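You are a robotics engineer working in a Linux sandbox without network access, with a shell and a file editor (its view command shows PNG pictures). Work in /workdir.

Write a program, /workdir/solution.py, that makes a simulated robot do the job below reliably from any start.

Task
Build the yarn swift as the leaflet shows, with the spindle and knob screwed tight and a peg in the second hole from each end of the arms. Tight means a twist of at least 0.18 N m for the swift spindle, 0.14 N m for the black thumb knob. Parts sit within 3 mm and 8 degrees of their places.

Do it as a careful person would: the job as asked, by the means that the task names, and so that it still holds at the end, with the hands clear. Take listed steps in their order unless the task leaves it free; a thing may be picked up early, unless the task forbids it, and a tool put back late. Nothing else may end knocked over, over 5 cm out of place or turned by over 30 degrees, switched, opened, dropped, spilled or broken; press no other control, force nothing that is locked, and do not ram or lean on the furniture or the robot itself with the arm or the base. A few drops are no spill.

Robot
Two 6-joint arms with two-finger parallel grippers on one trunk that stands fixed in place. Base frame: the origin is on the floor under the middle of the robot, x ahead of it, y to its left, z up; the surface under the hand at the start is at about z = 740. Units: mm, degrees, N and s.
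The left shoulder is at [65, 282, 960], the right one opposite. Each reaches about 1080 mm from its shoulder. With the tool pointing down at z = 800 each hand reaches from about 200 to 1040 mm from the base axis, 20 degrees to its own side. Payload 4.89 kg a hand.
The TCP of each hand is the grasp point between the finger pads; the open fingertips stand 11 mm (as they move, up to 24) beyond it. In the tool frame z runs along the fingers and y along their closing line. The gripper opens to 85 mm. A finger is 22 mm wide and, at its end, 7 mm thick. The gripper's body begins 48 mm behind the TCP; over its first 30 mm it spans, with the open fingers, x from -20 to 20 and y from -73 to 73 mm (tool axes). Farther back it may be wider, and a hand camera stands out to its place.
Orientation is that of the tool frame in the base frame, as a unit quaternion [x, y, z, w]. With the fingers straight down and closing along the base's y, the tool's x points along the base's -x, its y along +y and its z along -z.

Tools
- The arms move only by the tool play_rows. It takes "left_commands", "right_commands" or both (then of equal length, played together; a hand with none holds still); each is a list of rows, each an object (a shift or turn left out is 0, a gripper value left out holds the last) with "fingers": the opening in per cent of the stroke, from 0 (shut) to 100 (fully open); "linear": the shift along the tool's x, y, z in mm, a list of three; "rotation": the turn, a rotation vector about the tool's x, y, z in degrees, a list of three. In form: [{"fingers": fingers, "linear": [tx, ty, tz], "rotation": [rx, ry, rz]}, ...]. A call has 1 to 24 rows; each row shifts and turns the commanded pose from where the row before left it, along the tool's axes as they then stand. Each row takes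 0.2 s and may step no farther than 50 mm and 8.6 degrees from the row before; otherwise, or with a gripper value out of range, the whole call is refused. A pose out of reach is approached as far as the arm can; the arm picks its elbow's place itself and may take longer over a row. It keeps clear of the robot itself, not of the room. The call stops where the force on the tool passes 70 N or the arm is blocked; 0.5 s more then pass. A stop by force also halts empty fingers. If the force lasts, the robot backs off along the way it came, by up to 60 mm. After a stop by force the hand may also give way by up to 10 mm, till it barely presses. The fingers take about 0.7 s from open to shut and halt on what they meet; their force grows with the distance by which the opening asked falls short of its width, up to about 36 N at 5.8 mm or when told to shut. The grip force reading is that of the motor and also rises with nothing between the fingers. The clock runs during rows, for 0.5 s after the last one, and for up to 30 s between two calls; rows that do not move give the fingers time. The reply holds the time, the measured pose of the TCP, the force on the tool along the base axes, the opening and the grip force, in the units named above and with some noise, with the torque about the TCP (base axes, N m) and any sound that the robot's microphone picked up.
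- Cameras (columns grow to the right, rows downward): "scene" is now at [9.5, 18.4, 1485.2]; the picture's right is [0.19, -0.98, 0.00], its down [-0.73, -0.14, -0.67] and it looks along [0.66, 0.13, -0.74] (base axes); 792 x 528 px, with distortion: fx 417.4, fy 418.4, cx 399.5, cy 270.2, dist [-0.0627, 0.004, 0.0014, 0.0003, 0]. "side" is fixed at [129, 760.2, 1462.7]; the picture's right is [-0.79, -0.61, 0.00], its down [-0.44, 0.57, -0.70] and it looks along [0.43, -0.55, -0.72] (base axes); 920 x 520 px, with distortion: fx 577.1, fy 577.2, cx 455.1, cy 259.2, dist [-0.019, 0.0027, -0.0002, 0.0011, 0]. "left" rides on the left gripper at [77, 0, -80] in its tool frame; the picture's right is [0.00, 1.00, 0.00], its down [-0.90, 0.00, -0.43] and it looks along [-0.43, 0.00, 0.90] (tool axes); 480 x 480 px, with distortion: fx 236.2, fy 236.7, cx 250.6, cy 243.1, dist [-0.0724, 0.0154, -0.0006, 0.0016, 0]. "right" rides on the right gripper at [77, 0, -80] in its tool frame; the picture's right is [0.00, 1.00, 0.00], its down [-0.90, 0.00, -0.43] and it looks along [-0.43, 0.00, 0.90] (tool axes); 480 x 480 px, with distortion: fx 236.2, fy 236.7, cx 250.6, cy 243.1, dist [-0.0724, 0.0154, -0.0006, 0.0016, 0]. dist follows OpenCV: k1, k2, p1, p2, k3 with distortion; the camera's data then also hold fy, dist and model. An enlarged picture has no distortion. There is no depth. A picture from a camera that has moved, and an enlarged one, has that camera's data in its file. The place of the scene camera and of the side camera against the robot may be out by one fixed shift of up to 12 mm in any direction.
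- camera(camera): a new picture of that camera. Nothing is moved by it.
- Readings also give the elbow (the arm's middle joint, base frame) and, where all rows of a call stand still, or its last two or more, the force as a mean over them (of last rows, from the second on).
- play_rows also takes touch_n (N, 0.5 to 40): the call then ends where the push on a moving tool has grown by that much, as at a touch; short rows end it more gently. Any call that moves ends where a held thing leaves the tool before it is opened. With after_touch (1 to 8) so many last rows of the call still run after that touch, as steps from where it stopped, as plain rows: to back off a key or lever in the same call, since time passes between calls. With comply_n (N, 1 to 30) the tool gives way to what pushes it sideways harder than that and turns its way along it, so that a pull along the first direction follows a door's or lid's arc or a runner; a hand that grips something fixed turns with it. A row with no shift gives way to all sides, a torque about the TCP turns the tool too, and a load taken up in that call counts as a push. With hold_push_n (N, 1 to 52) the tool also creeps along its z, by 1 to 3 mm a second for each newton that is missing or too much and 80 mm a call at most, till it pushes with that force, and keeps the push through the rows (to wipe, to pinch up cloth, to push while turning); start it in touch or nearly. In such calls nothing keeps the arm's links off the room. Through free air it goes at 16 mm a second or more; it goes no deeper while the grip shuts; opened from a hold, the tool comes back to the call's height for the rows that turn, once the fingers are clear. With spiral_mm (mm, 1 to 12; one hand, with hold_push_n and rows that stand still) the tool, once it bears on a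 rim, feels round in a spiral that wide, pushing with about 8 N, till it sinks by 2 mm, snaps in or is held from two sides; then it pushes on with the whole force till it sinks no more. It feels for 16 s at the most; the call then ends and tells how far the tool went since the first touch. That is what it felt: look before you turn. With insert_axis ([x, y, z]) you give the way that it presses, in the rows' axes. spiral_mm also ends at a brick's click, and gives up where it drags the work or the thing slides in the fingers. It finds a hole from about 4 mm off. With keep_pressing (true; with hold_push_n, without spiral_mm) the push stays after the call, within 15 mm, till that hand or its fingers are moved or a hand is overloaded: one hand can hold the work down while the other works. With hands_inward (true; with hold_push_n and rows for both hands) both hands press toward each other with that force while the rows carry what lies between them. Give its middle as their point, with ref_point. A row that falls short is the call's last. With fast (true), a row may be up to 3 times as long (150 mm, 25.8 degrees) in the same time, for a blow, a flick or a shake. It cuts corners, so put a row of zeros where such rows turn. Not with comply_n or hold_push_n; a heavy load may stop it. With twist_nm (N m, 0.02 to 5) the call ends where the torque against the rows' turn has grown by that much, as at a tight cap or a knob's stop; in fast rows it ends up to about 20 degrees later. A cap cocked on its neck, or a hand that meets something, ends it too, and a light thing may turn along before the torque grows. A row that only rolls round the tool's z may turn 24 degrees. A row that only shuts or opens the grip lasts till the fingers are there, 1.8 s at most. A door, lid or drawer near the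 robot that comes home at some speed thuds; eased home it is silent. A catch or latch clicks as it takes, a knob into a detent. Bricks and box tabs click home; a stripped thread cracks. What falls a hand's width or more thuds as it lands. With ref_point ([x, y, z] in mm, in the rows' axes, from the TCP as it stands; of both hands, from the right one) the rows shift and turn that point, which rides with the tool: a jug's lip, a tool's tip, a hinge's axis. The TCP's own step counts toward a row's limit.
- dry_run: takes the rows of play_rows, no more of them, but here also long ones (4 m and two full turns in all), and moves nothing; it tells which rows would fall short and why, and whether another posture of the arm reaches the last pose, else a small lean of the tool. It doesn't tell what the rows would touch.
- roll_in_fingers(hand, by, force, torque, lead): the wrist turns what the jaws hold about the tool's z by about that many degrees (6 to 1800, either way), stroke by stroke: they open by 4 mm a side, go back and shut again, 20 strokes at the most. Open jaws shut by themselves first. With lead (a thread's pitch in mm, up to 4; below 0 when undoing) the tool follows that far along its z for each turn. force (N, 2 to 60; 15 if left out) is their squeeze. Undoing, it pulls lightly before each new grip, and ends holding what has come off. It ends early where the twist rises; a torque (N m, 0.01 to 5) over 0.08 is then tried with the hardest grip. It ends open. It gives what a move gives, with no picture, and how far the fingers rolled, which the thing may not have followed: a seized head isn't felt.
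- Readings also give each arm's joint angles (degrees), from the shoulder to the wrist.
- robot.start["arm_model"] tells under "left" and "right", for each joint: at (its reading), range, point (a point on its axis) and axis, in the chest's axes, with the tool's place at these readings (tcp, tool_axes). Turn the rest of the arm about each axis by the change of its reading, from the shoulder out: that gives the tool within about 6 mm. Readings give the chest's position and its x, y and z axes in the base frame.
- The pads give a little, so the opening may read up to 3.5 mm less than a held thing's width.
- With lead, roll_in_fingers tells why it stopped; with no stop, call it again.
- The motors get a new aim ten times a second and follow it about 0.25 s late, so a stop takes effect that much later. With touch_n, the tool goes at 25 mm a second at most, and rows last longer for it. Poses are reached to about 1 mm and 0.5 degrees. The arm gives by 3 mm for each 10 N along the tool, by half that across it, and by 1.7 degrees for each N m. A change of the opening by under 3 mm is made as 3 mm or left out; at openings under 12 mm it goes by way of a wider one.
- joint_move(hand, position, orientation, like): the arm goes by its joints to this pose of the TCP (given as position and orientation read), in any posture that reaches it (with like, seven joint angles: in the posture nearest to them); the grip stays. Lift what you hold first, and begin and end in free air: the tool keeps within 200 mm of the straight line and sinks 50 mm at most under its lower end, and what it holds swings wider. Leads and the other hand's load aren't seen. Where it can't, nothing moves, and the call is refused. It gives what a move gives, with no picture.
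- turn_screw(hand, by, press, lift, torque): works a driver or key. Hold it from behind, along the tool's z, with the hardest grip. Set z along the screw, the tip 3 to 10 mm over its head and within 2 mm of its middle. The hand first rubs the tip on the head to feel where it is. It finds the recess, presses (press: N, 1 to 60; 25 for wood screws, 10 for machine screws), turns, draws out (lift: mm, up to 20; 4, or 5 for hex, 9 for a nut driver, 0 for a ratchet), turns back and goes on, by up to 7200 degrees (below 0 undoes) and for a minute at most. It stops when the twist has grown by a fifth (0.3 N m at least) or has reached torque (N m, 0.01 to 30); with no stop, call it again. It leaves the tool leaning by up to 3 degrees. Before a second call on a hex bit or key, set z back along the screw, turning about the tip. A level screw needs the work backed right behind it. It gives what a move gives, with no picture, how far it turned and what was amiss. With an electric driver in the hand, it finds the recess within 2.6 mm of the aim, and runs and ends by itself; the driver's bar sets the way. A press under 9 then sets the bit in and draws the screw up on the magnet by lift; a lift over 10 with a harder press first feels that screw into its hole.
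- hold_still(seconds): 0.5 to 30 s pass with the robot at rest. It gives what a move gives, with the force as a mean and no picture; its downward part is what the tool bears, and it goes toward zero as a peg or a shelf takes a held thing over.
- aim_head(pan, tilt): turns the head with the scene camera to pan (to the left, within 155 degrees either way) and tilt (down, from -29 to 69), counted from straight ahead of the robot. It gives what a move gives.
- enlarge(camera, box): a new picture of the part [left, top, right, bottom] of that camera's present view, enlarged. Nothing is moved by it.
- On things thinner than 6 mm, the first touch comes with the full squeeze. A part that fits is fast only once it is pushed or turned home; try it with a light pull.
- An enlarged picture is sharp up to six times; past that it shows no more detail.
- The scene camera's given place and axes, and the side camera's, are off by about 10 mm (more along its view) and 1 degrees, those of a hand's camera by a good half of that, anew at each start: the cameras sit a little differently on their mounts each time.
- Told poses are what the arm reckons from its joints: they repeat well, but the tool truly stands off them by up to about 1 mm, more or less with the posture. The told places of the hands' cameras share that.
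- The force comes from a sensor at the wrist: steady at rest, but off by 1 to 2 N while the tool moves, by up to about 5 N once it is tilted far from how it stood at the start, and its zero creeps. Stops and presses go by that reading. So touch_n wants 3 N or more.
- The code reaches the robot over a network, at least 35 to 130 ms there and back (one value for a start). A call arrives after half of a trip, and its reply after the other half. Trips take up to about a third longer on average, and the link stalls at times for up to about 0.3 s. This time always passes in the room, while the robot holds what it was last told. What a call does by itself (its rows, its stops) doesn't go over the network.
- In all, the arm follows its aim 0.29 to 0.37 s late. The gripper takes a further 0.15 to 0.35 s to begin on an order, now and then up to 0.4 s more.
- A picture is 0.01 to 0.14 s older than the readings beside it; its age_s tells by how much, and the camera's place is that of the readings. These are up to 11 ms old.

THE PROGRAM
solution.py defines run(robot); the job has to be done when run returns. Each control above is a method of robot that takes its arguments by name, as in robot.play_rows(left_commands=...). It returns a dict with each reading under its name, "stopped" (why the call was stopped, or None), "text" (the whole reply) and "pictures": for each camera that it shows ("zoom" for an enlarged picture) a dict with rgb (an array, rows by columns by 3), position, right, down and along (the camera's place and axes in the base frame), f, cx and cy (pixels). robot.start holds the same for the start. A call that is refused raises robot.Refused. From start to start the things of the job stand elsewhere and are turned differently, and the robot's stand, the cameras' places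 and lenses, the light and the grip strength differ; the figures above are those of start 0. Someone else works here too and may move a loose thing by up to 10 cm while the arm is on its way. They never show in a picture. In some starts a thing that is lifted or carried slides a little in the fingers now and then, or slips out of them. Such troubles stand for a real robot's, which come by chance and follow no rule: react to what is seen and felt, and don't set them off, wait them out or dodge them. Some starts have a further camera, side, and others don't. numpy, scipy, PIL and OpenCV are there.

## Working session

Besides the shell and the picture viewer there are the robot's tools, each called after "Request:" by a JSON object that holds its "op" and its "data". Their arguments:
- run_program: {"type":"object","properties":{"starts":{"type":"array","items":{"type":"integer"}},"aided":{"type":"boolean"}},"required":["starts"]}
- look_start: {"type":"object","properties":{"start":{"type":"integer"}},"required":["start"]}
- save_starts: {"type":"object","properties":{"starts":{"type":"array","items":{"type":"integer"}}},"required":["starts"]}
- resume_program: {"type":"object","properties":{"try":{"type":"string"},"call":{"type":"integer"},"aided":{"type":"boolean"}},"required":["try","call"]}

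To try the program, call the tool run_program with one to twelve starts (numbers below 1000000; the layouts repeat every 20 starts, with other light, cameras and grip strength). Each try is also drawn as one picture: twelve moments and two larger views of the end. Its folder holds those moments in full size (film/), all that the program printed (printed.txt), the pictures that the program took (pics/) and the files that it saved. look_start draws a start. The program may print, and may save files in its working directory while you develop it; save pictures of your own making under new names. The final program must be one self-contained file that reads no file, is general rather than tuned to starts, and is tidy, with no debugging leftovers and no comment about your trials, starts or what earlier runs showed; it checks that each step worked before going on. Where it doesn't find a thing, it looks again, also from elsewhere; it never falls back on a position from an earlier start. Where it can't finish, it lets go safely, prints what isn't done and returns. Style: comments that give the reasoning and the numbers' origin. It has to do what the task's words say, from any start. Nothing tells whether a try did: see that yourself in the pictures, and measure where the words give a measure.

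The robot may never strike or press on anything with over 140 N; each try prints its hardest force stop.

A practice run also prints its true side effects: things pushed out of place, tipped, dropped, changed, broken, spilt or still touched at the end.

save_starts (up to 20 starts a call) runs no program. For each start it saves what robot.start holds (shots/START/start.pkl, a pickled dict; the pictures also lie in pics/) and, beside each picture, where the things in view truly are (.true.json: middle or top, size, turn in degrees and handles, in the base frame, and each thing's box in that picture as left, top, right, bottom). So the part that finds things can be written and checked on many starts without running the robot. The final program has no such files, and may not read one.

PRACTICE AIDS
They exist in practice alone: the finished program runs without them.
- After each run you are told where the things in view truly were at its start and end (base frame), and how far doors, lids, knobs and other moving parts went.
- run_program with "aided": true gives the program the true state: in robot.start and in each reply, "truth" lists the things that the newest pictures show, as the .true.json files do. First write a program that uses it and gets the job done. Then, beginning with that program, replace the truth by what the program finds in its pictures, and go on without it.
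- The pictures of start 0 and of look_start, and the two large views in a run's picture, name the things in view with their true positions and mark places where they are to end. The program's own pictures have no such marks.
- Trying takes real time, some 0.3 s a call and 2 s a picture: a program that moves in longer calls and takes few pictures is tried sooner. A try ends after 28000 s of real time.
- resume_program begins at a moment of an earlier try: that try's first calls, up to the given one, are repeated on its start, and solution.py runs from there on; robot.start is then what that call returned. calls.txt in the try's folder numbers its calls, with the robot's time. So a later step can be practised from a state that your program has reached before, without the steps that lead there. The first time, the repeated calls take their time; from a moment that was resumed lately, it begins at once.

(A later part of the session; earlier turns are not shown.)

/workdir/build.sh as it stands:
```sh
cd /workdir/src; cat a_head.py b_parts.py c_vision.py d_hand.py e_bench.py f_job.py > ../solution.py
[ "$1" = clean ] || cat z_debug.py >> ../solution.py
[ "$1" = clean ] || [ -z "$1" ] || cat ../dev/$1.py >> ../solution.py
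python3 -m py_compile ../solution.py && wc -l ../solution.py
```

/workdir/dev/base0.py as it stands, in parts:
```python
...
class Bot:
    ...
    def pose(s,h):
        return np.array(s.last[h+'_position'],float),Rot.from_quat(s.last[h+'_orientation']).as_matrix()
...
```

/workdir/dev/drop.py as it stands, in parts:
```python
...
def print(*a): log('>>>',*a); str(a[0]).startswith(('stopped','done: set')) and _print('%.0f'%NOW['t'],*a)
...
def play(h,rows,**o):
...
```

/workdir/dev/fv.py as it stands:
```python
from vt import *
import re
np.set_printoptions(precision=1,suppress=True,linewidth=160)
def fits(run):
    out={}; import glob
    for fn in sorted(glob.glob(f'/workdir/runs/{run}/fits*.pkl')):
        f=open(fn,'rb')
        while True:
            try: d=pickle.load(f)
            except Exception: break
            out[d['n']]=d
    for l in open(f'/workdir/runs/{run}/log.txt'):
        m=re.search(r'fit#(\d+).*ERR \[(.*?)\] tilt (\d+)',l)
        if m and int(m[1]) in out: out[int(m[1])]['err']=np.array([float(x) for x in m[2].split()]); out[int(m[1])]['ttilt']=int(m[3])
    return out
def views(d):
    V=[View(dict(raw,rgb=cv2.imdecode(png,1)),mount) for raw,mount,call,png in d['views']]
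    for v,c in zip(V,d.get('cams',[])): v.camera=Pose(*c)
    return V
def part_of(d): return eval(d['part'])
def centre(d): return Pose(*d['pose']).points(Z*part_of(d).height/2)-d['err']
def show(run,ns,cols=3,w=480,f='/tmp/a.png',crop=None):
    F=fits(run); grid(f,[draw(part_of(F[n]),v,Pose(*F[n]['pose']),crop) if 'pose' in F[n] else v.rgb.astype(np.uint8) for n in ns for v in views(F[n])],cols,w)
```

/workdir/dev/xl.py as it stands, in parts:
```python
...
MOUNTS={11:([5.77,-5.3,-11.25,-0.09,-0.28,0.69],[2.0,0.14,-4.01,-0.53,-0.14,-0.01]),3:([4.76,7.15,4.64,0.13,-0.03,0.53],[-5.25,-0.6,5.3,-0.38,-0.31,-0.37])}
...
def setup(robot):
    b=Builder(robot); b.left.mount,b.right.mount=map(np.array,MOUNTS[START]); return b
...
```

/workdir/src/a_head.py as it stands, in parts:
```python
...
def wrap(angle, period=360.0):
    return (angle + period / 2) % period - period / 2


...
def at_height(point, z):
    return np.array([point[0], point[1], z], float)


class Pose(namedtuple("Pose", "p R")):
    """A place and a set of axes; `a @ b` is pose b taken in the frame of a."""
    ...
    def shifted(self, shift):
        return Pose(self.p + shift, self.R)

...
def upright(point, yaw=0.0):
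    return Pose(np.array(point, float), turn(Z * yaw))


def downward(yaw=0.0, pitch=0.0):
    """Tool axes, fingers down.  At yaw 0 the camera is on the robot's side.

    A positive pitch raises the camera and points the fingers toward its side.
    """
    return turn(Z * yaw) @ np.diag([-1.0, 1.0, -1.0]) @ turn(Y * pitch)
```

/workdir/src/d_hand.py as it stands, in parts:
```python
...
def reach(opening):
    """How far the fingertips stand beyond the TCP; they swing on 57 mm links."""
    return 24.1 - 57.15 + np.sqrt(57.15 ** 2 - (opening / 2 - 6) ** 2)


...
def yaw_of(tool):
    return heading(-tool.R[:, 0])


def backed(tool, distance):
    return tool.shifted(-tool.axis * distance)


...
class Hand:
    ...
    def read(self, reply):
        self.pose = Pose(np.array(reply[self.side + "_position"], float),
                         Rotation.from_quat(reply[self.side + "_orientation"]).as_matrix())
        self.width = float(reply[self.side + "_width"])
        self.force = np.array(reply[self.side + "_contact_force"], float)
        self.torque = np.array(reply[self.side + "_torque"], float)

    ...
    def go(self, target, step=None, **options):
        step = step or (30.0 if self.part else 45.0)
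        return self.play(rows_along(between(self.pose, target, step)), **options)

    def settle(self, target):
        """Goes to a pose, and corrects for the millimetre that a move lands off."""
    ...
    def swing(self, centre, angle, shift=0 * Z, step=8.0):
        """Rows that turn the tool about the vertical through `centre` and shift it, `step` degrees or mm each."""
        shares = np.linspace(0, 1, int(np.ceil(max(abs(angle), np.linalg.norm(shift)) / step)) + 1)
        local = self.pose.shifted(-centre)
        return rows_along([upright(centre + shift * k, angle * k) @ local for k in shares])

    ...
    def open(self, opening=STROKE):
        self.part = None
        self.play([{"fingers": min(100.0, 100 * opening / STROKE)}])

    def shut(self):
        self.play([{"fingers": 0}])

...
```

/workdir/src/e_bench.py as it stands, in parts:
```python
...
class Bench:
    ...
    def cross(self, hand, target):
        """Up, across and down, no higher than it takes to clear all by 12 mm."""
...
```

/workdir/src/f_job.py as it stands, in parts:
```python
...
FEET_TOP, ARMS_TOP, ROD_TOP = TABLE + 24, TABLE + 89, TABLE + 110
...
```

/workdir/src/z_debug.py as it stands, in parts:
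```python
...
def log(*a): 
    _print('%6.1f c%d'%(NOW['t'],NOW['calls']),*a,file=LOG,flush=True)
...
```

```bash
cd /workdir && cat > dev/tw.py <<'E'
import re,sys,glob,numpy as np
for f in sorted(sum((glob.glob(f'runs/{r}*/log.txt') for r in sys.argv[1:]),[])):
    L=open(f).read().split('\n'); cur=None
    for i,l in enumerate(L):
        if 'feel [' in l and 'shut w' in L[min(i+1,len(L)-1)]: cur=[]; w=L[i+1].split('shut w')[1].split()[0]
        m=re.search(r'r \{\}  p \[(.*?)\] yaw (\S+) F \[(.*?)\] Tz (\S+) w (\S+)',l)
        if m and cur is not None: cur.append((float(m[1].split()[2]),float(m[2]),float(m[3].split()[2]),float(m[4])))
        if 'yaws' in l and cur:
            print(f[5:-8],'w',w,'turn %.0f'%(cur[0][1]-cur[-1][1]),'sink %.1f'%(cur[0][0]-cur[-1][0]),'Fz %.0f'%np.mean([c[2] for c in cur]),' '.join('%d'%(100*c[3]) for c in cur),'|',re.findall(r'-?\d+\.0',l.split('yaws')[1])[::2],L[i+1].split('>>>')[-1][:40] if '>>>' in L[i+1] else L[i+2].split('>>>')[-1][:40]); cur=None
E
python3 dev/tw.py 022 023 039 040
```

```text
022_start11 w 25.7 turn 48 sink 2.6 Fz 9 -9 -3 2 15 19 23 25 26 22 17 10 5 1 -1 4 | ['-58.0', '116.0']  the spindle is tight at 0.33 N m
022_start11 w 30.1 turn 65 sink 1.5 Fz 5 0 14 14 16 22 18 22 24 19 18 18 27 25 26 28 24 23 23 23 20 33 28 | ['-58.0', '107.0']  the thumb knob is tight at 0.32 N m
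022_start3 w 25.6 turn 32 sink 2.0 Fz 10 1 11 18 19 19 32 38 43 39 36 30 49 | ['-55.0', '-101.0']  the spindle is tight at 0.37 N m
022_start3 w 30.0 turn 29 sink 0.1 Fz 5 2 14 16 17 20 24 21 23 30 34 | ['-55.0', '-108.0']  the thumb knob is tight at 0.30 N m
023_start0 w 25.9 turn 42 sink 2.4 Fz 9 5 17 15 3 9 21 24 28 31 34 33 16 26 19 | ['38.0', '-103.0']  the spindle is tight at 0.37 N m
023_start0 w 30.1 turn 39 sink 0.8 Fz 6 0 14 15 17 19 18 18 23 25 24 27 30 30 | ['37.0', '-112.0']  the thumb knob is tight at 0.29 N m
023_start2 w 25.2 turn 32 sink 2.7 Fz 9 11 7 17 36 27 33 32 30 30 18 22 11 | ['-49.0', '-88.0']  the spindle is not tight yet
023_start2 w 25.9 turn 26 sink 2.6 Fz 8 11 4 23 14 14 31 34 32 31 | ['-50.0', '-90.0']  the spindle is tight at 0.25 N m
023_start2 w 30.1 turn 66 sink 2.0 Fz 5 -1 8 10 15 14 15 16 17 22 23 20 18 22 22 27 22 24 23 25 16 20 | ['-51.0', '-101.0']  the thumb knob is tight at 0.26 N m
023_start4 w 26.0 turn 53 sink 2.6 Fz 8 3 5 4 33 33 24 22 26 38 30 18 16 21 35 50 32 36 36 | ['-146.0', '-117.0']  the spindle is tight at 0.36 N m
023_start4 w 30.0 turn 32 sink 0.2 Fz 3 1 11 14 14 18 21 20 19 26 31 33 | ['-147.0', '-125.0']  the thumb knob is tight at 0.31 N m
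023_start6 w 25.6 turn 30 sink 3.2 Fz 9 0 -5 12 18 18 14 23 25 18 16 17 | ['-47.0', '-91.0']  the spindle is not tight yet
023_start6 w 25.9 turn 23 sink 3.0 Fz 8 2 4 17 11 2 23 28 26 | ['-48.0', '-92.0']  the spindle is tight at 0.27 N m
023_start6 w 29.4 turn 66 sink 1.6 Fz 5 1 9 10 17 15 18 20 19 19 24 20 20 19 18 18 22 19 22 23 24 | ['-48.0', '-104.0']  the thumb knob is tight at 0.23 N m
023_start8 w 25.7 turn 23 sink 1.7 Fz 9 11 15 31 34 39 41 42 40 30 | ['-136.0', '-89.0']  the spindle is not tight yet
023_start8 w 26.0 turn 23 sink 2.3 Fz 8 7 22 31 30 28 34 45 44 35 | ['-137.0', '-91.0']  the spindle is tight at 0.26 N m
023_start8 w 29.9 turn 65 sink 2.0 Fz 5 2 13 13 18 17 20 19 19 19 19 20 25 24 26 28 28 22 21 20 22 26 30 | ['-137.0', '-103.0']  the thumb knob is tight at 0.26 N m
023_start9 w 25.9 turn 56 sink 3.1 Fz 9 -11 7 10 26 11 -2 17 25 19 37 41 34 30 28 24 23 26 20 14 | ['-143.0', '-111.0']  the spindle is tight at 0.40 N m
023_start9 w 30.1 turn 35 sink 0.3 Fz 4 1 9 13 14 20 19 23 17 27 30 28 | ['-143.0', '-115.0']  the thumb knob is tight at 0.29 N m
039_start1 w 26.0 turn 32 sink 2.2 Fz 11 12 9 4 23 23 24 11 18 27 28 36 | ['122.0', '-104.0']  the spindle is tight at 0.31 N m
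039_start1 w 29.9 turn 50 sink 0.5 Fz 4 0 10 13 13 15 15 19 17 21 25 21 24 27 28 32 32 | ['120.0', '-118.0']  the thumb knob is tight at 0.31 N m
039_start12 w 25.5 turn 53 sink 1.7 Fz 10 0 -2 2 14 6 16 8 27 34 35 31 35 32 36 26 27 38 19 27 30 | ['-148.0', '-118.0']  the spindle is tight at 0.34 N m
039_start13 w 26.0 turn 32 sink 2.3 Fz 8 -3 -7 19 12 9 17 31 37 36 28 30 31 | ['128.0', '-99.0']  the spindle is tight at 0.36 N m
039_start7 w 26.0 turn 42 sink 2.5 Fz 8 -13 4 19 19 4 19 34 25 36 40 34 33 35 30 23 | ['-140.0', '-102.0']  the spindle is tight at 0.37 N m
039_start7 w 30.0 turn 26 sink 0.2 Fz 5 -2 13 15 18 16 20 24 28 32 | ['-141.0', '-110.0']  the thumb knob is tight at 0.32 N m
040_start13 w 25.6 turn 33 sink 2.7 Fz 9 0 12 15 34 24 28 26 27 23 19 16 13 | ['130.0', '9.0']  the spindle is not tight yet
040_start13 w 25.6 turn 30 sink 2.8 Fz 8 -25 4 18 22 30 36 31 27 23 18 17 | ['129.0', '6.0']  the spindle is tight at 0.33 N m
040_start14 w 25.2 turn 30 sink 2.5 Fz 8 -7 20 22 25 28 18 20 20 17 15 | ['-140.0', '-56.0']  the spindle is not tight yet
040_start14 w 25.9 turn 27 sink 2.8 Fz 8 3 0 9 24 27 28 22 22 15 | ['-140.0', '-58.0']  the spindle is tight at 0.25 N m
040_start14 w 30.0 turn 66 sink 1.6 Fz 4 2 10 17 17 21 18 21 22 21 26 25 23 26 28 23 21 22 20 20 25 26 | ['-143.0', '-72.0']  the thumb knob is tight at 0.27 N m
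040_start15 w 25.6 turn 35 sink 2.9 Fz 9 7 14 21 30 32 15 23 18 18 14 12 21 | ['-46.0', '-111.0']  the spindle is not tight yet
040_start15 w 25.6 turn 27 sink 3.1 Fz 9 -7 0 21 21 33 30 26 21 21 14 | ['-46.0', '-113.0']  the spindle is tight at 0.29 N m
040_start18 w 26.0 turn 20 sink 2.3 Fz 8 6 7 18 5 10 19 20 | ['-135.0', '-64.0']  the spindle is not tight yet
040_start18 w 26.0 turn 18 sink 2.4 Fz 8 10 9 24 20 15 8 3 | ['-139.0', '-68.0']  the spindle is not tight yet
040_start18 w 25.6 turn 21 sink 2.6 Fz 7 10 10 25 24 15 15 12 | ['-143.0', '-73.0']  the spindle is not tight yet
040_start18 w 25.2 turn 24 sink 3.2 Fz 8 6 28 20 27 27 17 21 15 9 | ['-147.0', '-80.0']  the spindle is not tight yet
040_start18 w 25.6 turn 15 sink 2.2 Fz 7 3 3 25 27 18 18 | ['-148.0', '-80.0']  the spindle is not tight yet
040_start18 w 25.6 turn 18 sink 2.7 Fz 8 2 3 23 30 22 15 20 | ['-148.0', '-81.0']  the spindle is not tight yet
040_start5 w 25.6 turn 36 sink 3.0 Fz 9 7 4 25 21 24 32 37 41 28 24 15 20 13 | ['44.0', '-91.0']  the spindle is tight at 0.31 N m
040_start5 w 30.0 turn 66 sink 2.2 Fz 5 2 11 17 19 19 18 20 20 20 25 26 25 24 21 18 23 24 24 31 28 27 | ['44.0', '-103.0']  the thumb knob is tight at 0.26 N m
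```

```bash
cd /workdir/dev && cat > tw2.py <<'E'
from fv import *
import sys
for run in sys.argv[1:]:
    F=fits(run); out=[]; last=None; s0=k0=None
    for n in sorted(F):
        d=F[n]; T={k:[t for t in d.get('truth',[]) if k in t['name'].split()] for k in ('notched','spindle','knob')}
        if not T['notched'] or not T['spindle']: continue
        f,s=T['notched'][0],T['spindle'][0]
        if np.linalg.norm(np.subtract(f['centre'],s['centre'])[:2])>8: continue
        rel=f['yaw']-s['yaw']
        if s0 is None or s['centre'][2]>815: s0=rel
        item=['%.0f/%.0f'%(wrap(rel-s0),s['centre'][2])]
        if T['knob'] and np.linalg.norm(np.subtract(f['centre'],T['knob'][0]['centre'])[:2])<60 and T['knob'][0]['centre'][2]>840:
            k=T['knob'][0]; r=s['yaw']-k['yaw']
            if k0 is None or k['centre'][2]>870: k0=r
            item.append('K%.0f/%.0f'%(wrap(r-k0),k['centre'][2]))
        if item!=last: out.append(d['who'][:6]+':'+','.join(item))
        last=item
    print(run,' '.join(out))
E
python3 tw2.py 039_start1 039_start7 039_start12 039_start13 040_start5 040_start13 040_start14 040_start15 040_start18
```

```text
039_start1 aim:0/842 is_sea:121/802 check:-6/796 follow:2/796 measur:2/796,K0/884 is_sea:2/796,K-120/856 check:0/796,K-19/849 follow:14/796,K0/849
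039_start7 aim:0/842 is_sea:120/802 check:-5/796 follow:7/796 measur:7/796,K0/885 is_sea:8/796,K-123/856 check:8/796,K87/849 follow:14/796,K105/849
039_start12 aim:0/844 is_sea:120/802 check:-9/796 follow:15/796 measur:14/796
039_start13 aim:0/842 is_sea:119/802 check:-7/796 follow:2/796 is_sea:3/796
040_start5 aim:0/843 is_sea:120/802 check:-5/796 follow:5/796 check:5/796,K0/930 check:5/796,K0/1040 measur:5/796,K0/886 check:5/796,K0/885 is_sea:5/796,K-120/856 check:-1/796,K-12/849 follow:17/796,K0/849
040_start13 aim:0/844 is_sea:44/802 check:-7/796 follow:3/796 follow:5/796
040_start14 aim:0/845 aim:0/844 aim:0/843 is_sea:42/802 check:-7/796 follow:4/796 follow:6/796 survey:5/796 measur:5/796,K0/885 is_sea:5/796,K-120/856 check:-2/796,K-11/849 follow:17/796,K0/849
040_start15 aim:0/844 is_sea:44/802 check:-7/796 follow:4/796 follow:6/796
040_start18 aim:0/841 watch:0/840 watch:0/841 watch:0/840 watch:0/841 is_sea:47/802 check:-3/796 follow:2/796 follow:3/796 follow:6/796 follow:5/796 follow:6/796
```

```bash
cd /workdir && cat xp.sh; cat dev/q3_body.py | head -50; grep mount runs/040_start18/log.txt; grep -n -A12 "^355 " runs/040_start18/calls.txt | head -5; ls runs | head -30; grep -l "0.6" runs/0{08,09,10,11}*/printed.txt
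```

```text
cd /workdir; cat dev/xl.py dev/$1_body.py > dev/$1.py; sh build.sh $1
def _run(robot):
    b=full_swift(robot); R=b.right
    b.square_arms(); b.count_pegs(); holes=list(b.pegs)
    for k in range(20):
        arm,end=hole=holes[k%4]; pose=b.pegs.pop(hole); b.loose[PEG]=[pose]
        b.pick(R,PEG,pose,b.plan_grasp(R,PEG,pose,b.standing_grasps(PEG,pose,0)))
        b.insert_peg(arm,end,0.0); brief('HELD'); b.let_go(R); log('IN',b.peg_is_in(arm,end)); b.left.view(); brief('AFTER')
        if not sane(): break
        b.look_over_arms()
        if k==7:
            b.built[NOTCHED_FOOT]=b.built[NOTCHED_FOOT]@upright((0,0,0),14); b.square_arms(); b.count_pegs()
  42.2 c27   mount left [-0.32, 1.19, -1.52, 0.69, -0.07, 0.08] [653.8  14.4 741. ] tilt 0.0 yaw 17.4
 200.5 c123   mount right [5.65, -7.33, 1.57, -0.55, -0.56, 0.14] [602.2 101.7 740. ] tilt 0.0 yaw 45.3
 226.1 c139   mount left [-0.35, 1.01, -0.8, 0.71, 0.0, -0.06] [602.3 102.9 740. ] tilt 0.0 yaw 45.1
355:355 611.6 s enlarge
356-356 613.3 s play_rows
357-357 617.1 s play_rows
358-358 619.8 s play_rows
359-359 622.0 s play_rows
002_start0
003_start4
004_start4
005_start4
006_start4
007_start4
008_start4
009_start4
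010_start4
011_start20
011_start21
011_start22
011_start25
011_start28
011_start30
011_start31
011_start33
011_start36
011_start38
012_start4
013_start4
014_start0
014_start4
014_start5
015_start4
016_start1
016_start11
016_start2
016_start3
016_start7
runs/008_start4/printed.txt
runs/009_start4/printed.txt
runs/010_start4/printed.txt
runs/011_start20/printed.txt
```

```bash
cd /workdir && cat dev/xl.py; cut -c1-200 runs/010_start4/printed.txt | tail -45; tail -40 runs/010_start4/solution.py | cut -c1-220
```

```text
# ---- experiment helpers
MOUNTS={11:([5.77,-5.3,-11.25,-0.09,-0.28,0.69],[2.0,0.14,-4.01,-0.53,-0.14,-0.01]),3:([4.76,7.15,4.64,0.13,-0.03,0.53],[-5.25,-0.6,5.3,-0.38,-0.31,-0.37])}
MOUNTS.update({4: ([2.77, -4.42, -12.0, 0.14, -0.03, 0.1], [-6.22, -1.76, 1.27, 0.85, 0.19, -1.07]), 0: ([5.6, -2.39, -0.71, 0.08, 0.16, -0.18], [2.51, 1.9, 1.42, -0.22, 0.22, 0.09]), 8: ([8.1, 2.52, -0.26, -0.59, -0.41, 0.52], [-0.8, -0.79, 4.7, 0.08, -0.18, -0.57]), 9: ([1.13, 5.06, 5.75, -0.47, -0.22, 0.12], [-2.3, -8.97, 19.26, -0.11, -0.54, -0.21]), 2: ([1.39, -1.81, 0.2, -0.03, -0.39, 0.98], [-5.96, 2.87, -3.48, 0.49, -0.24, 0.18]), 6: ([-0.8, -0.04, -3.13, -0.2, 0.09, -0.31], [0.34, -3.4, 1.25, -0.46, 0.13, -0.44])})
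def setup(robot):
    b=Builder(robot); b.left.mount,b.right.mount=map(np.array,MOUNTS[START]); return b
def tr(tag=''):
    A=NOW.get('truth',[])
    s=' '.join('%s %s t%s y%s'%(k,[int(c) for c in t['centre']],int(t['tilt']),int(t['yaw'])) for k in ('notched','pale','dark','knob','peg') for t in A if k in t['name'].split())
    log(tag,s)
SHOT=[0]
def save(v,tag=''):
    SHOT[0]+=1; cv2.imwrite('x%03d.jpg'%SHOT[0],v.rgb[...,::-1].astype(np.uint8)); tr('x%03d %s'%(SHOT[0],tag))
def brief(tag=''):
    A=NOW.get('truth',[])
    s=' '.join('%s t%d y%d'%(k,t['tilt'],t['yaw']) for k in ('pale','dark') for t in A if k in t['name'].split())
    s+=' | '+' '.join('%s t%d'%([int(c) for c in t['centre']],t['tilt']) for t in A if 'peg' in t['name'] and t['centre'][1]>-200)
    log(tag,s)
def npegs(): return sum('peg' in t['name'] and t['centre'][2]>850 for t in NOW['truth'])
_log=log
def log(*a):
    if not str(a[0]).startswith('  '): _log(*a)
def sane():
    P=[t for t in NOW['truth'] if 'peg' in t['name']]
    return all(t['tilt']<4 and 864<t['centre'][2] for t in P)
class Lite(Hand):
    def __init__(s,robot,side,mount):
        s.robot,s.side=robot,side; s.outward=1 if side=='left' else -1; s.base=np.array([60.,420*s.outward,960.]); s.mount=np.array(mount); s.part=s.held=s.origin=None
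        s.read(robot.start); s.lens=None
    def glance(s): s.robot.enlarge(camera=s.side,box=[140,60,360,280])
def ball_box(L,p,size=60):
    v=View(L.robot.camera(camera='left')['pictures']['left'],L.mount) if L.lens is None else L.lens; L.lens=v
    u,w=v.project(np.array(p,float)); return [int(u-size/2),int(w-size/2),int(u+size/2),int(w+size/2)]
def film(L,box,n,pts):
    out=[]
    for k in range(n):
        v=View(L.robot.enlarge(camera='left',box=box)['pictures']['zoom'],L.mount); row=[]
        for p in pts:
            g=upright(p); pose,q=_fit(PEG,[v],g,(3,3,0,0,0,4),Pose(g.p,v.camera.R),effort=500)
            row.append(np.r_[pose.points(Z*97)-g.points(Z*97),q])
        out.append(np.concatenate(row))
    return np.array(out)
def pegs(): return [t for t in NOW['truth'] if 'peg' in t['name']]
def state(): return np.array([t['yaw'] for t in pegs()]+[t['yaw'] for t in NOW['truth'] if 'arm' in t['name'].split()])
def cycle_test(robot,n,choose,release,which=2,prepare=None):
    rng=np.random.default_rng(int(time.time())); L,R=Lite(robot,'left',MOUNTS[START][0]),Lite(robot,'right',MOUNTS[START][1])
    L.glance(); L.glance(); L.glance(); L.glance(); L.glance(); L.glance(); R.play([{"fingers":38}]); L.glance()
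    if not sane(): log('first release exploded'); return
    if prepare: prepare(L,R)
    for k in range(n):
        c=np.array(pegs()[which]['centre']); before=state()
        home=Pose(np.array([c[0]+0.8,c[1],883.]),downward())
        R.go(home,3.0); R.shut(); f0=R.force
        h,tilt,off=choose(rng); pivot=np.array([c[0],c[1],821.])
        T=turn(np.r_[tilt,0]); pose=Pose(pivot+T@(R.pose.p-pivot)+np.r_[off,h],T@R.pose.R)
        R.go(pose,1.0); f=R.force-f0; L.glance(); held=pegs()[which]; ok=sane()
        release(R); L.glance()
        d=wrap(state()-before) if len(state())==len(before) else 'x'
        log('%d h%.1f'%(k,h),'tilt',tilt,'off',off,'F',f,'held z%d t%d'%(held['centre'][2],held['tilt']),'d',d,'' if sane() else 'BOOM %s'%('after' if ok else 'while held'))
        if not sane(): return
def disc(rng,r): a=rng.uniform(0,7); return r*np.sqrt(rng.uniform())*np.array([np.cos(a),np.sin(a)])
def ring(rng,r): a=rng.uniform(0,7); return r*np.array([np.cos(a),np.sin(a)])

def scene_glance(L): L.glance=lambda:L.robot.camera(camera='scene')
def hold_arm(L,name,r,pitch=0,press=0,flip=0):
    T=[t for t in NOW['truth'] if name in t['name'].split() and 'arm' in t['name']][0]; yaw=T['yaw']
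    if np.sin(np.radians(yaw))<0: yaw=wrap(yaw+180)
    arm=upright(at_height(T['centre'],811),yaw)
    tool=backed(Pose(arm.points([r,0,4+11*abs(np.sin(np.radians(pitch)))]),downward(wrap(yaw+flip),pitch)),reach(34))
    L.open(50); L.go(Pose(at_height(tool.p,1000)+[0,120,0],tool.R)); L.go(Pose(at_height(tool.p,1000),tool.R)); L.go(tool.shifted(Z*30),20.); L.settle(tool.shifted(Z*25)); log('stop',L.go(tool,3.,touch_n=5),L.pose.p-tool.p)
    f=L.feel(); L.shut(); log('held',L.width,L.feel()-f)
    if press: L.go(L.pose.shifted(-Z*press),0.5); log('pressed',L.feel()-f)
    scene_glance(L); L.glance(); brief('holding')

def mine(R): 
    P=pegs(); return min(P,key=lambda t:np.linalg.norm((np.array(t['centre'])-R.pose.p)[:2])) if P else None
def bench(robot,n,conds,yaw=32,z=883.,fingers=32,seed=None):
    """conds: name -> f(rng,R,pivot) that poses the held peg and releases it. Goes on after booms."""
    rng=np.random.default_rng(seed or int(time.time())); L,R=Lite(robot,'left',MOUNTS[START][0]),Lite(robot,'right',MOUNTS[START][1]); NOW['L']=L
    for _ in range(6): L.glance()
    R.play([{"fingers":38}]); L.glance()
    R.play(R.roll(yaw)+[{"fingers":fingers}]); tally={k:[0,0] for k in conds}; names=list(conds)
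    for k in range(n):
        t=mine(R); c=np.array(t['centre'],float)
        if t['tilt']>4 or not 864<c[2]<869 or np.linalg.norm((c-R.pose.p)[:2])>25: log('lost',t['centre'],t['tilt']); break
        R.go(Pose(np.array([c[0]+0.8,c[1],z]),downward(yaw)),3.0); R.shut()
        name=names[k%len(names)]; n0=npegs()
        info=conds[name](rng,R,np.array([c[0],c[1],821.])); L.glance(); u=mine(R)
        boom=abs(wrap(u['yaw']-t['yaw']))>12 or u['tilt']>3 or u['centre'][2]>867
        tally[name][0]+=1; tally[name][1]+=boom
        log(k,name,info,'n',n0,'dyaw %d t%d z%d'%(wrap(u['yaw']-t['yaw']),u['tilt'],u['centre'][2]),'BOOM' if boom else '')
        for _ in range(8):
            if not boom: break
            R.shut(); R.robot.hold_still(seconds=3); L.glance(); t=mine(R)
            if R.width<10: break
            A=[a for a in NOW['truth'] if 'pale' in a['name'] and 'arm' in a['name']][0]
            hole=min((np.array(A['centre'])+turn(Z*A['yaw'])@X*s*128 for s in (1,-1)),key=lambda p:np.linalg.norm(p-R.pose.p))
            R.go(R.pose.shifted(Z*(867-t['centre'][2])),1.0)
            R.play([{"fingers":fingers}]); L.glance(); u=mine(R)
            boom=abs(wrap(u['yaw']-t['yaw']))>12 or u['tilt']>3 or u['centre'][2]>867
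            log('  '.strip()+'calm?',t['centre'],t['tilt'],'->',u['centre'],u['tilt'],'n',npegs(),boom)
    _print(tally); log(tally)
def posed(h,tilt,off=0.5,fingers=32):
    def f(g,R,pivot):
        t,o=ring(g,tilt),disc(g,off); T=turn(np.r_[t,0])
        R.go(Pose(pivot+T@(R.pose.p-pivot)+np.r_[o,h],T@R.pose.R),1.0); R.play([{"fingers":fingers}]); return '%s %s'%(t,o)
    return f

def from_truth(b):
    for k,part in (('notched',NOTCHED_FOOT),('cross',CROSS_FOOT),('spindle',SPINDLE),('spacer',SPACER),('ring',RING),('pale',PALE_ARM),('dark',DARK_ARM),('washer',WASHER),('knob',KNOB)):
        T=[t for t in NOW['truth'] if k in t['name'].split()] or [t for t in NOW['truth'] if 'pale' in t['name'].split()]
        b.built[part]=upright(at_height(T[0]['centre'],SEATS[part]),T[0]['yaw'])
    for h in [(a,e) for a in (PALE_ARM,DARK_ARM) for e in (1,-1)]: b.pegs[h]=b.hole(*h)
def full_swift(robot):
    global log
    log=_log
    b=setup(robot); b.working=b.right; b.right.play([{}]*4); b.right.open(32); b.right.go(b.right.pose.shifted(Z*90),20.); b.left.view(); from_truth(b); return b
turn yaw 82.3 z 791.2 Fz -0.9 T [0.11, 0.31, 0.38] 
turn yaw 79.2 z 791.1 Fz -1.2 T [0.14, 0.12, 0.35] 
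turn yaw 76.2 z 791.1 Fz -1.5 T [0.25, -0.08, 0.35] 
turn yaw 73.3 z 791.1 Fz -0.8 T [0.04, -0.14, 0.36] 
turn yaw 70.4 z 791.1 Fz -0.7 T [0.19, 0.25, 0.48] 
turn yaw 67.3 z 791.2 Fz -1.0 T [0.11, 0.12, 0.6] 
turn yaw 64.5 z 791.2 Fz -0.3 T [0.22, 0.32, 0.65] 
turn yaw 61.5 z 791.1 Fz -0.9 T [0.13, 0.01, 0.51] 
turn yaw 58.4 z 791.1 Fz -0.4 T [0.13, 0.0, 0.35] 
   TRUE swift spindle [540.0, -20.0, 796.0] -126.0 0 [742.0, 850.0]
   TRUE notched swift foot [540.0, -20.0, 752.0] -136.0 0 [740.0, 764.0]
back yaw 60.4 z 791.0 Fz -0.8 T [0.15, 0.06, -0.16] 
back yaw 63.2 z 791.0 Fz -1.1 T [0.04, -0.07, -0.17] 
back yaw 66.4 z 791.0 Fz -1.1 T [0.13, 0.23, 0.12] 
back yaw 69.4 z 791.0 Fz -0.9 T [0.15, -0.05, -0.2] 
back yaw 72.1 z 791.0 Fz -1.6 T [0.2, 0.08, -0.4] 
back yaw 74.5 z 790.9 Fz -0.8 T [0.16, 0.0, -0.48] 
back yaw 77.9 z 790.8 Fz -1.3 T [0.2, -0.18, -0.35] 
back yaw 80.9 z 790.8 Fz -1.6 T [0.05, 0.32, -0.25] 
back yaw 84.0 z 791.0 Fz -1.4 T [0.21, 0.21, -0.18] 
   TRUE swift spindle [541.0, -18.0, 796.0] -114.0 0 [742.0, 850.0]
   TRUE notched swift foot [541.0, -18.0, 752.0] -135.0 0 [740.0, 764.0]
twist yaw 80.4 z 791.0 Fz -1.3 T [0.22, 0.5, 0.03] ['stopped in row 4 (right hand): the torque grew by the amount']
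 yaw 80.5 z 791.0 Fz -1.3 T [0.2, 0.21, 0.11] 
   TRUE swift spindle [540.0, -19.0, 796.0] -115.0 0 [742.0, 850.0]
   TRUE notched swift foot [540.0, -19.0, 752.0] -136.0 0 [740.0, 764.0]
   TRUE wooden spacer [471.0, -400.0, 757.0] 170.0 0 [746.0, 768.0]
grip spacer t 209.1 p [ 470.5 -399.9  780. ] yaw 0.11 zax [-0.    0.34] F [0.5, 0.3, 0.8] T [-0.04, 0.08, 0.01] w 34.0 g 36.9 
   TRUE notched swift foot [540.0, -19.0, 752.0] -136.0 0 [740.0, 764.0]
   TRUE wooden spacer [541.0, -19.0, 868.0] 170.0 0 [857.0, 879.0]
Traceback (most recent call last):
  File "solution.py", line 133, in run
    pickdisc(b,name,d,hh,depth); putdisc(b,name,d,hh,depth,seat)
                                 ~~~~~~~^^^^^^^^^^^^^^^^^^^^^^^^
  File "solution.py", line 100, in putdisc
    b.move(h,np.r_[p[:2],930],ori(yaw)); b.move(h,p+Z*8,ori(yaw)); c,_=true(b,name); b.shot(h,name,c,70)
                                                                                     ~~~~~~^^^^^^^^^^^^^
  File "solution.py", line 45, in shot
    q=A.T@(np.array(at)-C); K=s.r.start['pictures'][h]
                              ~~~~~~~~~~~~~~~~~~~~~^^^
KeyError: 'right'
    up=18-15+tip(34); p=s+Z*(850+up)+ax(yaw)*36
    b.move(h,np.r_[b.pose(h)[0][:2],910]); b.move(h,np.r_[p[:2],910],ori(yaw)); b.move(h,p+Z*8,ori(yaw)); c,_=true(b,name); b.shot(h,name)
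    p[:2]+=s[:2]-c[:2]; b.move(h,p+Z*3,ori(yaw))
    p[2]=seat+up-2; down(b,h,p,ori(yaw),3,touch=8); print('want z',seat+up); true(b,name)
    b.grip(h,pct(46)); b.move(h,np.r_[p[:2],930]); true(b,name); b.shot(h,name)
import time
def run(robot):
    b=Bot(robot); h='right'; t0=time.time()
    b.last=robot.hold_still(seconds=0.5)
    c=np.array([541.2,-19.,776])
    RL=ori(-45,-25); g=np.array([541,-19,753.])+ax(135)*118-RL[:,2]*tip(40)
    b.move('left',g+Z*90,RL,fingers=pct(54)); b.move('left',g+Z*20,RL); b.move('left',g,RL,step=5); b.grip('left',0); b.show('left','hold')
    b.play(h,[{}]*3); brief(b,h,'free'); t_0=b.last['right_torque'][2]
    b.grip(h,0); b.play(h,[{}]*3); brief(b,h,'grip')
    p,R=b.pose(h)
    ref=(R.T@(c-p)).tolist(); rv=(R.T@(-Z*3)).tolist()
    for k in range(14):
        b.play(h,[{'rotation':rv},{},{}],ref_point=ref); brief(b,h,'turn')
        if b.last['right_torque'][2]-t_0>0.7: break
    true(b,'spindle');true(b,'notched')
    for k in range(9):
        b.play(h,[{'rotation':(-np.array(rv)).tolist()},{},{}],ref_point=ref); brief(b,h,'back')
    true(b,'spindle');true(b,'notched')
    b.play(h,[{'rotation':(np.array(rv)/2).tolist()}]*24,ref_point=ref,twist_nm=0.3); brief(b,h,'twist')
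    b.play(h,[{}]*3); brief(b,h); true(b,'spindle');true(b,'notched')
    b.grip(h,pct(44)); b.grip('left',pct(54)); b.move('left',g+Z*120,RL); b.move('left',[450,400,1000],ori(0))
    p,R=b.pose(h); b.move(h,p-R[:,2]*25+Z*10,R); b.move(h,p+Z*130,R); b.move(h,[480,-300,950],ori(0))
    for name,d,hh,depth,seat in (('spacer',34,22,11,780),('ring',42,9,7.5,802)):
        pickdisc(b,name,d,hh,depth); putdisc(b,name,d,hh,depth,seat)
        b.grip(h,pct(d+12)); b.move(h,np.r_[b.pose(h)[0][:2],930]); true(b,name)
    b.move(h,[480,-300,950],ori(0))
    for name,yaw in (('pale',45),('dark',-45)):
        pickbar(b,name,18,34,36,15); putbar(b,name,yaw,811)
    b.move('left',[450,400,1000],ori(0))
    name,d,hh,depth,seat='washer',24,9,7.5,829
    pickdisc(b,name,d,hh,depth); putdisc(b,name,d,hh,depth,seat)
    b.grip(h,pct(d+12)); b.move(h,np.r_[b.pose(h)[0][:2],930]); true(b,name); b.shot(h,'',[541,-19,840],70)
    name,d,hh,depth,seat='knob',30,20,15,838
    pickdisc(b,name,d,hh,depth); putdisc(b,name,d,hh,depth,seat); b.shot(h,'',[541,-19,840],70)
    print('real',time.time()-t0)
```

```bash
cd /workdir
cat >> dev/xl.py <<'E'
MOUNTS[18]=([-0.35, 1.01, -0.8, 0.71, 0.0, -0.06],[5.65, -7.33, 1.57, -0.55, -0.56, 0.14])
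def tru(k): return [t for t in NOW['truth'] if k in t['name'].split()][0]
E
cat > dev/t1_body.py <<'E'
def _run(robot):
    b=setup(robot); L,R=b.left,b.right; b.working=R
    c=np.array([603.1,99.1,778.]); foot=upright(at_height(c,740),45.0)
    def both(r):
        L.read(r); R.read(r)
    def tw(h): return h.torque[2]+np.cross(h.pose.p-c,h.force-F0[h])[2]/1000
    def rel():
        robot.enlarge(camera='right',box=[100,60,400,360]); return 'foot %.0f spin %.0f'%(tru('notched')['yaw'],tru('spindle')['yaw'])
    tool=backed(Pose(c,downward(75,-25)),reach(25.2)-6.5)
    R.open(41); R.go(Pose(at_height(tool.p,ROD_TOP+45),tool.R))
    lt=backed(foot@Pose(np.array([120,0,5.]),downward(-180)),reach(40)); lt=Pose(lt.p,downward(-135))
    L.open(54); L.go(Pose(at_height(lt.p,1000)+[30,120,0],lt.R)); L.go(lt.shifted(Z*60+[30,60,0])); L.settle(lt.shifted(Z*40)); log('stop',L.go(lt,4.,touch_n=5))
    R.settle(tool.shifted(Z*20)); R.go(tool,3.0,touch_n=6)
    both(robot.hold_still(seconds=3)); F0={L:L.force,R:R.force}
    for name,f in (('hold2',lambda:robot.hold_still(seconds=2)),('rows4',lambda:robot.play_rows(left_commands=[{}]*4,right_commands=[{}]*4)),('hold.5',lambda:robot.hold_still(seconds=.5))):
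        A=[]
        for k in range(8): r=f(); both(r); A.append([tw(L),tw(R),L.torque[2],*L.force,*R.force,*R.torque])
        log(name,'mean',np.round(np.mean(A,0),2).tolist(),'sd',np.round(np.std(A,0),3).tolist())
    log(r['text'])
    T0=np.mean(A,0)[:2]
    L.shut(); R.shut(); log(rel())
    def reads(n):
        A=[]
        for k in range(n): both(robot.hold_still(seconds=.5)); A.append([tw(L)-T0[0],tw(R)-T0[1]])
        return np.round(np.array(A).T*100).astype(int).tolist()
    log('gripped',reads(3),R.force-F0[R],L.force-F0[L])
    for k in range(14):
        both(robot.play_rows(right_commands=R.swing(c,-4)+[{}]*2,left_commands=[{}]*3)); first=(tw(L)-T0[0],tw(R)-T0[1])
        log('yaw %.1f z %.1f w %.1f'%(yaw_of(R.pose),R.pose.p[2],R.width),'first %.2f %.2f'%first,reads(4),'FR',R.force-F0[R],'FL',L.force-F0[L],rel())
    R.open(41); log('open',reads(3),rel()); L.open(54); robot.hold_still(seconds=10); log(rel())
E
sh xp.sh t1
```

```text
2253 ../solution.py
```

Request:
{"op": "resume_program", "data": {"try": "040_start18", "call": 355, "aided": true}}

```text
start 18: the program ran to its end; ended at 795 s after 137 calls; force stops 0; side effects: none; picture: runs/041_start18/film.png
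truly, at the start (base frame, mm): notched swift foot middle [653.0, 13.0, 752.0], turned -163.0 degrees; swift cross foot middle [674.0, 309.0, 756.0], turned 4.0 degrees; wooden spacer middle [601.0, -159.0, 757.0], turned 170.0 degrees; nylon bearing ring middle [483.0, -230.0, 750.0], turned 34.0 degrees; brass washer middle [565.0, -251.0, 750.0], turned 173.0 degrees; pale swift arm middle [618.0, 512.0, 755.0], turned 9.0 degrees; dark swift arm middle [631.0, 433.0, 755.0], turned 9.0 degrees; yarn peg middle [760.0, -125.0, 800.0], turned -90.0 degrees; yarn peg middle [760.0, -200.0, 800.0], turned -90.0 degrees; yarn peg middle [760.0, -275.0, 800.0], turned -90.0 degrees; yarn peg middle [680.0, -275.0, 800.0], turned -90.0 degrees; swift spindle middle [680.0, -125.0, 801.0], turned -90.0 degrees; black thumb knob middle [605.0, -332.0, 753.0], turned -104.0 degrees; parts board middle [645.0, -200.0, 754.0], turned -90.0 degrees; parts board middle [631.0, 433.0, 743.0], turned -81.0 degrees; leaflet middle [973.0, 214.0, 873.0], turned -83.0 degrees
truly, at the end (base frame, mm): notched swift foot middle [603.0, 99.0, 752.0], turned -135.0 degrees; swift cross foot middle [603.0, 99.0, 752.0], turned -45.0 degrees; wooden spacer middle [601.0, -159.0, 757.0], turned 170.0 degrees; nylon bearing ring middle [483.0, -230.0, 750.0], turned 34.0 degrees; brass washer middle [565.0, -251.0, 750.0], turned 173.0 degrees; pale swift arm middle [618.0, 512.0, 755.0], turned 9.0 degrees; dark swift arm middle [631.0, 433.0, 755.0], turned 9.0 degrees; yarn peg middle [760.0, -125.0, 800.0], turned -90.0 degrees; yarn peg middle [760.0, -200.0, 800.0], turned -90.0 degrees; yarn peg middle [760.0, -275.0, 800.0], turned -90.0 degrees; yarn peg middle [680.0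, -275.0, 800.0], turned -90.0 degrees; swift spindle middle [603.0, 99.0, 796.0], turned -71.0 degrees; black thumb knob middle [605.0, -332.0, 753.0], turned -104.0 degrees; parts board middle [631.0, 433.0, 743.0], turned -81.0 degrees; leaflet middle [973.0, 214.0, 873.0], turned -83.0 degrees; parts board middle [645.0, -200.0, 754.0], turned -90.0 degrees
```

```bash
cd /workdir && cut -c1-260 runs/041_start18/log.txt
```

```text
 631.1 c11 stop False
 661.7 c23 hold2 mean [0.01, 0.01, 0.0, -0.12, -0.14, 0.29, 0.24, 0.4, 0.3, -0.05, 0.12, 0.01] sd [0.012, 0.011, 0.003, 0.12, 0.099, 0.136, 0.132, 0.2, 0.132, 0.027, 0.014, 0.01]
 674.9 c31 rows4 mean [0.01, 0.0, 0.0, -0.1, -0.1, 0.21, 0.15, 0.58, 0.28, -0.07, 0.11, 0.0] sd [0.022, 0.012, 0.0, 0.2, 0.158, 0.215, 0.141, 0.097, 0.211, 0.023, 0.021, 0.011]
 684.0 c39 hold.5 mean [0.01, 0.01, 0.0, -0.14, -0.14, 0.39, 0.18, 0.44, 0.32, -0.06, 0.12, 0.01] sd [0.026, 0.005, 0.006, 0.158, 0.187, 0.154, 0.097, 0.086, 0.12, 0.011, 0.015, 0.004]
 684.0 c39 t: 684.0
left_position: [687.7, 184.2, 767.3]
left_orientation: [0.923, 0.384, 0.001, 0.0]
left_contact_force: [-0.2, -0.3, 0.2]
left_mean force: [0.02, -0.16, 0.39]
left_torque: [0.03, -0.04, 0.0]
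left_width: 54.4
left_grip_force: 0.0
left_joint angles: [9.1, 40.5, 0.0, 93.8, 134.5, 90.1, -125.7]
left_elbow: [332.0, 369.1, 1283.1]
right_position: [601.3, 92.5, 793.5]
right_orientation: [-0.592, 0.777, 0.129, 0.173]
right_contact_force: [0.2, 0.4, 0.6]
right_mean force: [0.18, 0.48, 0.28]
right_torque: [-0.07, 0.13, 0.01]
right_width: 40.7
right_grip_force: 0.0
right_joint angles: [27.2, 42.5, 0.0, 95.3, 155.5, 72.1, -44.6]
right_elbow: [312.1, -282.1, 1273.1]
chest position: [0.0, 0.1, 960.0]
chest axes: [[1.0, 0.0, 0.0], [0.0, 1.0, 0.0], [0.0, 0.0, 1.0]]
head pan, tilt: [7.7, 50.0]
 687.1 c42 foot -135 spin -59
 690.6 c45 gripped [[-7, -3, 7], [2, 2, 1]] [ 0.1  0.3 -0.3] [-0.3  0.6  0.8]
 696.7 c51 yaw 71.2 z 793.5 w 25.2 first -0.18 0.18 [[-21, -8, -5, -14], [9, 13, 8, 10]] FR [-0.2  0.6 -0.4] FL [ 0.1 -0.1 -0.2] foot -135 spin -62
 702.8 c57 yaw 67.4 z 793.4 w 25.2 first -0.27 0.24 [[-30, -20, -9, -28], [16, 17, 6, 12]] FR [-0.2  0.7 -0.4] FL [ 1.3 -0.2  0.1] foot -135 spin -66
 709.0 c63 yaw 63.4 z 793.6 w 25.6 first -0.42 0.29 [[-19, -26, -13, -22], [12, 22, 4, 7]] FR [-0.7  0.9 -0.7] FL [ 0.  -0.5  0.1] foot -135 spin -68
 715.2 c69 yaw 59.4 z 793.4 w 25.6 first -0.45 0.22 [[-39, -16, -24, -26], [15, 12, 13, 13]] FR [-0.7 -0.2 -0.9] FL [ 0.8  0.  -0.1] foot -135 spin -70
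 721.3 c75 yaw 55.2 z 793.4 w 26.0 first -0.39 0.21 [[-14, -19, -15, -20], [9, 3, 9, 19]] FR [-1.1 -0.3 -0.4] FL [ 1.4 -0.2  0. ] foot -135 spin -70
 727.5 c81 yaw 51.3 z 793.5 w 26.0 first -0.19 0.18 [[-35, -22, -3, -33], [17, 9, 7, 10]] FR [-0.8 -0.7 -0.9] FL [ 1.  -0.8  0. ] foot -135 spin -70
 733.6 c87 yaw 47.0 z 793.5 w 26.0 first -0.33 0.09 [[-14, -1, -24, -9], [7, 1, 3, -7]] FR [-0.7  0.5 -0.9] FL [0.3 0.1 1. ] foot -135 spin -70
 739.8 c93 yaw 43.0 z 793.5 w 25.6 first -0.18 0.12 [[-29, -24, 0, -18], [11, 2, -1, -2]] FR [-0.6  0.2 -0.3] FL [ 0.5 -1.1  0.1] foot -135 spin -70
 745.9 c99 yaw 38.8 z 793.2 w 25.6 first -0.11 -0.02 [[-19, 9, -4, -8], [-2, -7, -6, -14]] FR [-0.3  0.7 -0.1] FL [ 0.4 -1.3  0.1] foot -135 spin -70
 752.1 c105 yaw 35.1 z 793.2 w 25.2 first -0.27 0.14 [[-17, -14, -6, -8], [7, 10, 1, -5]] FR [-0.6  0.6 -1.1] FL [-0.1 -0.9  2. ] foot -135 spin -70
 758.7 c111 yaw 31.3 z 793.5 w 25.2 first -0.35 0.23 [[-37, -20, -24, -9], [15, 18, 4, 11]] FR [-1.2 -0.1 -0.9] FL [ 1.2 -0.4  0.2] foot -135 spin -71
 764.8 c117 yaw 27.3 z 793.5 w 25.6 first -0.24 0.19 [[-37, -27, -32, -30], [12, 7, 12, 10]] FR [-2.4 -0.2 -1. ] FL [ 1.2 -0.4  0.1] foot -135 spin -71
 770.9 c123 yaw 23.3 z 793.5 w 26.0 first -0.16 0.15 [[-28, -15, -37, -30], [8, 5, 10, 6]] FR [-2.4  0.3 -1.1] FL [ 1.7 -0.4  0. ] foot -135 spin -71
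 777.1 c129 yaw 19.4 z 793.1 w 26.0 first -0.29 0.11 [[-19, -26, -5, -18], [10, 9, 5, -2]] FR [-1.7 -0.4 -1.2] FL [ 1.5 -0.4 -0.2] foot -135 spin -72
 782.2 c134 open [[-2, -6, -17], [-5, -6, -5]] foot -135 spin -71
 794.4 c137 foot -135 spin -71
 794.4 c137 real 200.45119667053223 cpu 0.7160675619999999
```

```bash
cd /workdir && cat > dev/t2_body.py <<'E'
def _run(robot):
    b=setup(robot); L,R=b.left,b.right; b.working=R
    c=np.array([603.1,99.1,778.]); foot=upright(at_height(c,740),45.0)
    def both(r):
        L.read(r); R.read(r); return r['stopped']
    def tw(h): return h.torque[2]-T0[h]+np.cross(h.pose.p-c,h.force-F0[h])[2]/1000
    def rel():
        robot.enlarge(camera='right',box=[100,60,400,360]); return int(tru('notched')['yaw']-tru('spindle')['yaw']+73)
    R.open(41); R.go(Pose(at_height(c,ROD_TOP+45),downward(75,-25)))
    lt=backed(foot@Pose(np.array([122,0,5.]),downward(-180)),reach(40)); lt=Pose(lt.p,downward(-135))
    L.open(54); L.go(Pose(at_height(lt.p,1000)+[30,120,0],lt.R)); L.go(lt.shifted(Z*60+[30,60,0])); L.settle(lt.shifted(Z*40)); log('stop',L.go(lt,4.,touch_n=5)); L.shut()
    for pitch,inset,z in ((-25,6.5,778),(30,4,776),(45,6,779),(58,9,781)):
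        c[2]=z
        tool=backed(Pose(c,downward(75 if pitch<0 else -90,pitch)),reach(25.2)-inset)
        R.go(Pose(at_height(R.pose.p,ROD_TOP+45),R.pose.R))
        if pitch==30: R.go(R.pose.shifted(-Y*160)); R.go(Pose(R.pose.p+Z*40,tool.R))
        R.go(Pose(at_height(tool.p,ROD_TOP+45),tool.R)); R.settle(tool.shifted(Z*20)); log('PITCH',pitch,R.go(tool,3.0,touch_n=6))
        both(robot.hold_still(seconds=3)); F0={L:L.force,R:R.force}; T0={L:L.torque[2],R:R.torque[2]}
        def regrip(): R.open(41); R.go(tool); R.shut()
        def loosen():
            for _ in range(4):
                a=rel()
                if a<=-6: break
                regrip(); R.play(R.swing(c,a+10,step=3.))
            log('loose',rel())
        R.shut(); loosen(); regrip(); out=[]
        for k in range(14):
            both(robot.play_rows(right_commands=R.swing(c,-2.5))); out.append('%d,%d'%(100*tw(R),-100*tw(L))+'@%d'%rel())
        log('steps',' '.join(out))
        loosen(); out=[]
        for t in (.15,.25,.3,.35,.4,.5):
            regrip(); y=yaw_of(R.pose); s=both(robot.play_rows(right_commands=R.swing(c,-24,step=1.5),twist_nm=t)); out.append('%.2f:%s%.0f(%d)@%d'%(t,'S' if s else '-',y-yaw_of(R.pose),100*tw(R),rel()))
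        log('twist',' '.join(out))
        loosen(); out=[]
        for k in range(3):
            regrip(); both(robot.play_rows(right_commands=R.swing(c,-32,step=8))); out.append('%d,%d'%(100*tw(R),-100*tw(L))+'@%d'%rel())
        log('fast',' '.join(out)); R.open(41); R.go(tool)
E
sh xp.sh t2
```

```text
2260 ../solution.py
```

Request:
{"op": "resume_program", "data": {"try": "040_start18", "call": 355, "aided": true}}

```text
start 18: the program ran to its end; ended at 1296 s after 526 calls; force stops 0; side effects: swift base is still touched; picture: runs/042_start18/film.png
truly, at the start (base frame, mm): notched swift foot middle [653.0, 13.0, 752.0], turned -163.0 degrees; swift cross foot middle [674.0, 309.0, 756.0], turned 4.0 degrees; wooden spacer middle [601.0, -159.0, 757.0], turned 170.0 degrees; nylon bearing ring middle [483.0, -230.0, 750.0], turned 34.0 degrees; brass washer middle [565.0, -251.0, 750.0], turned 173.0 degrees; pale swift arm middle [618.0, 512.0, 755.0], turned 9.0 degrees; dark swift arm middle [631.0, 433.0, 755.0], turned 9.0 degrees; yarn peg middle [760.0, -125.0, 800.0], turned -90.0 degrees; yarn peg middle [760.0, -200.0, 800.0], turned -90.0 degrees; yarn peg middle [760.0, -275.0, 800.0], turned -90.0 degrees; yarn peg middle [680.0, -275.0, 800.0], turned -90.0 degrees; swift spindle middle [680.0, -125.0, 801.0], turned -90.0 degrees; black thumb knob middle [605.0, -332.0, 753.0], turned -104.0 degrees; parts board middle [645.0, -200.0, 754.0], turned -90.0 degrees; parts board middle [631.0, 433.0, 743.0], turned -81.0 degrees; leaflet middle [973.0, 214.0, 873.0], turned -83.0 degrees
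truly, at the end (base frame, mm): notched swift foot middle [603.0, 98.0, 752.0], turned -136.0 degrees; swift cross foot middle [603.0, 98.0, 752.0], turned -45.0 degrees; wooden spacer middle [601.0, -159.0, 757.0], turned 170.0 degrees; nylon bearing ring middle [483.0, -230.0, 750.0], turned 34.0 degrees; brass washer middle [565.0, -251.0, 750.0], turned 173.0 degrees; pale swift arm middle [618.0, 512.0, 755.0], turned 9.0 degrees; dark swift arm middle [631.0, 433.0, 755.0], turned 9.0 degrees; yarn peg middle [760.0, -125.0, 800.0], turned -90.0 degrees; yarn peg middle [760.0, -200.0, 800.0], turned -90.0 degrees; yarn peg middle [760.0, -275.0, 800.0], turned -90.0 degrees; yarn peg middle [680.0, -275.0, 800.0], turned -90.0 degrees; swift spindle middle [603.0, 98.0, 796.0], turned -69.0 degrees; black thumb knob middle [605.0, -332.0, 753.0], turned -104.0 degrees; parts board middle [631.0, 433.0, 743.0], turned -81.0 degrees; leaflet middle [973.0, 214.0, 873.0], turned -83.0 degrees; parts board middle [645.0, -200.0, 754.0], turned -90.0 degrees
```

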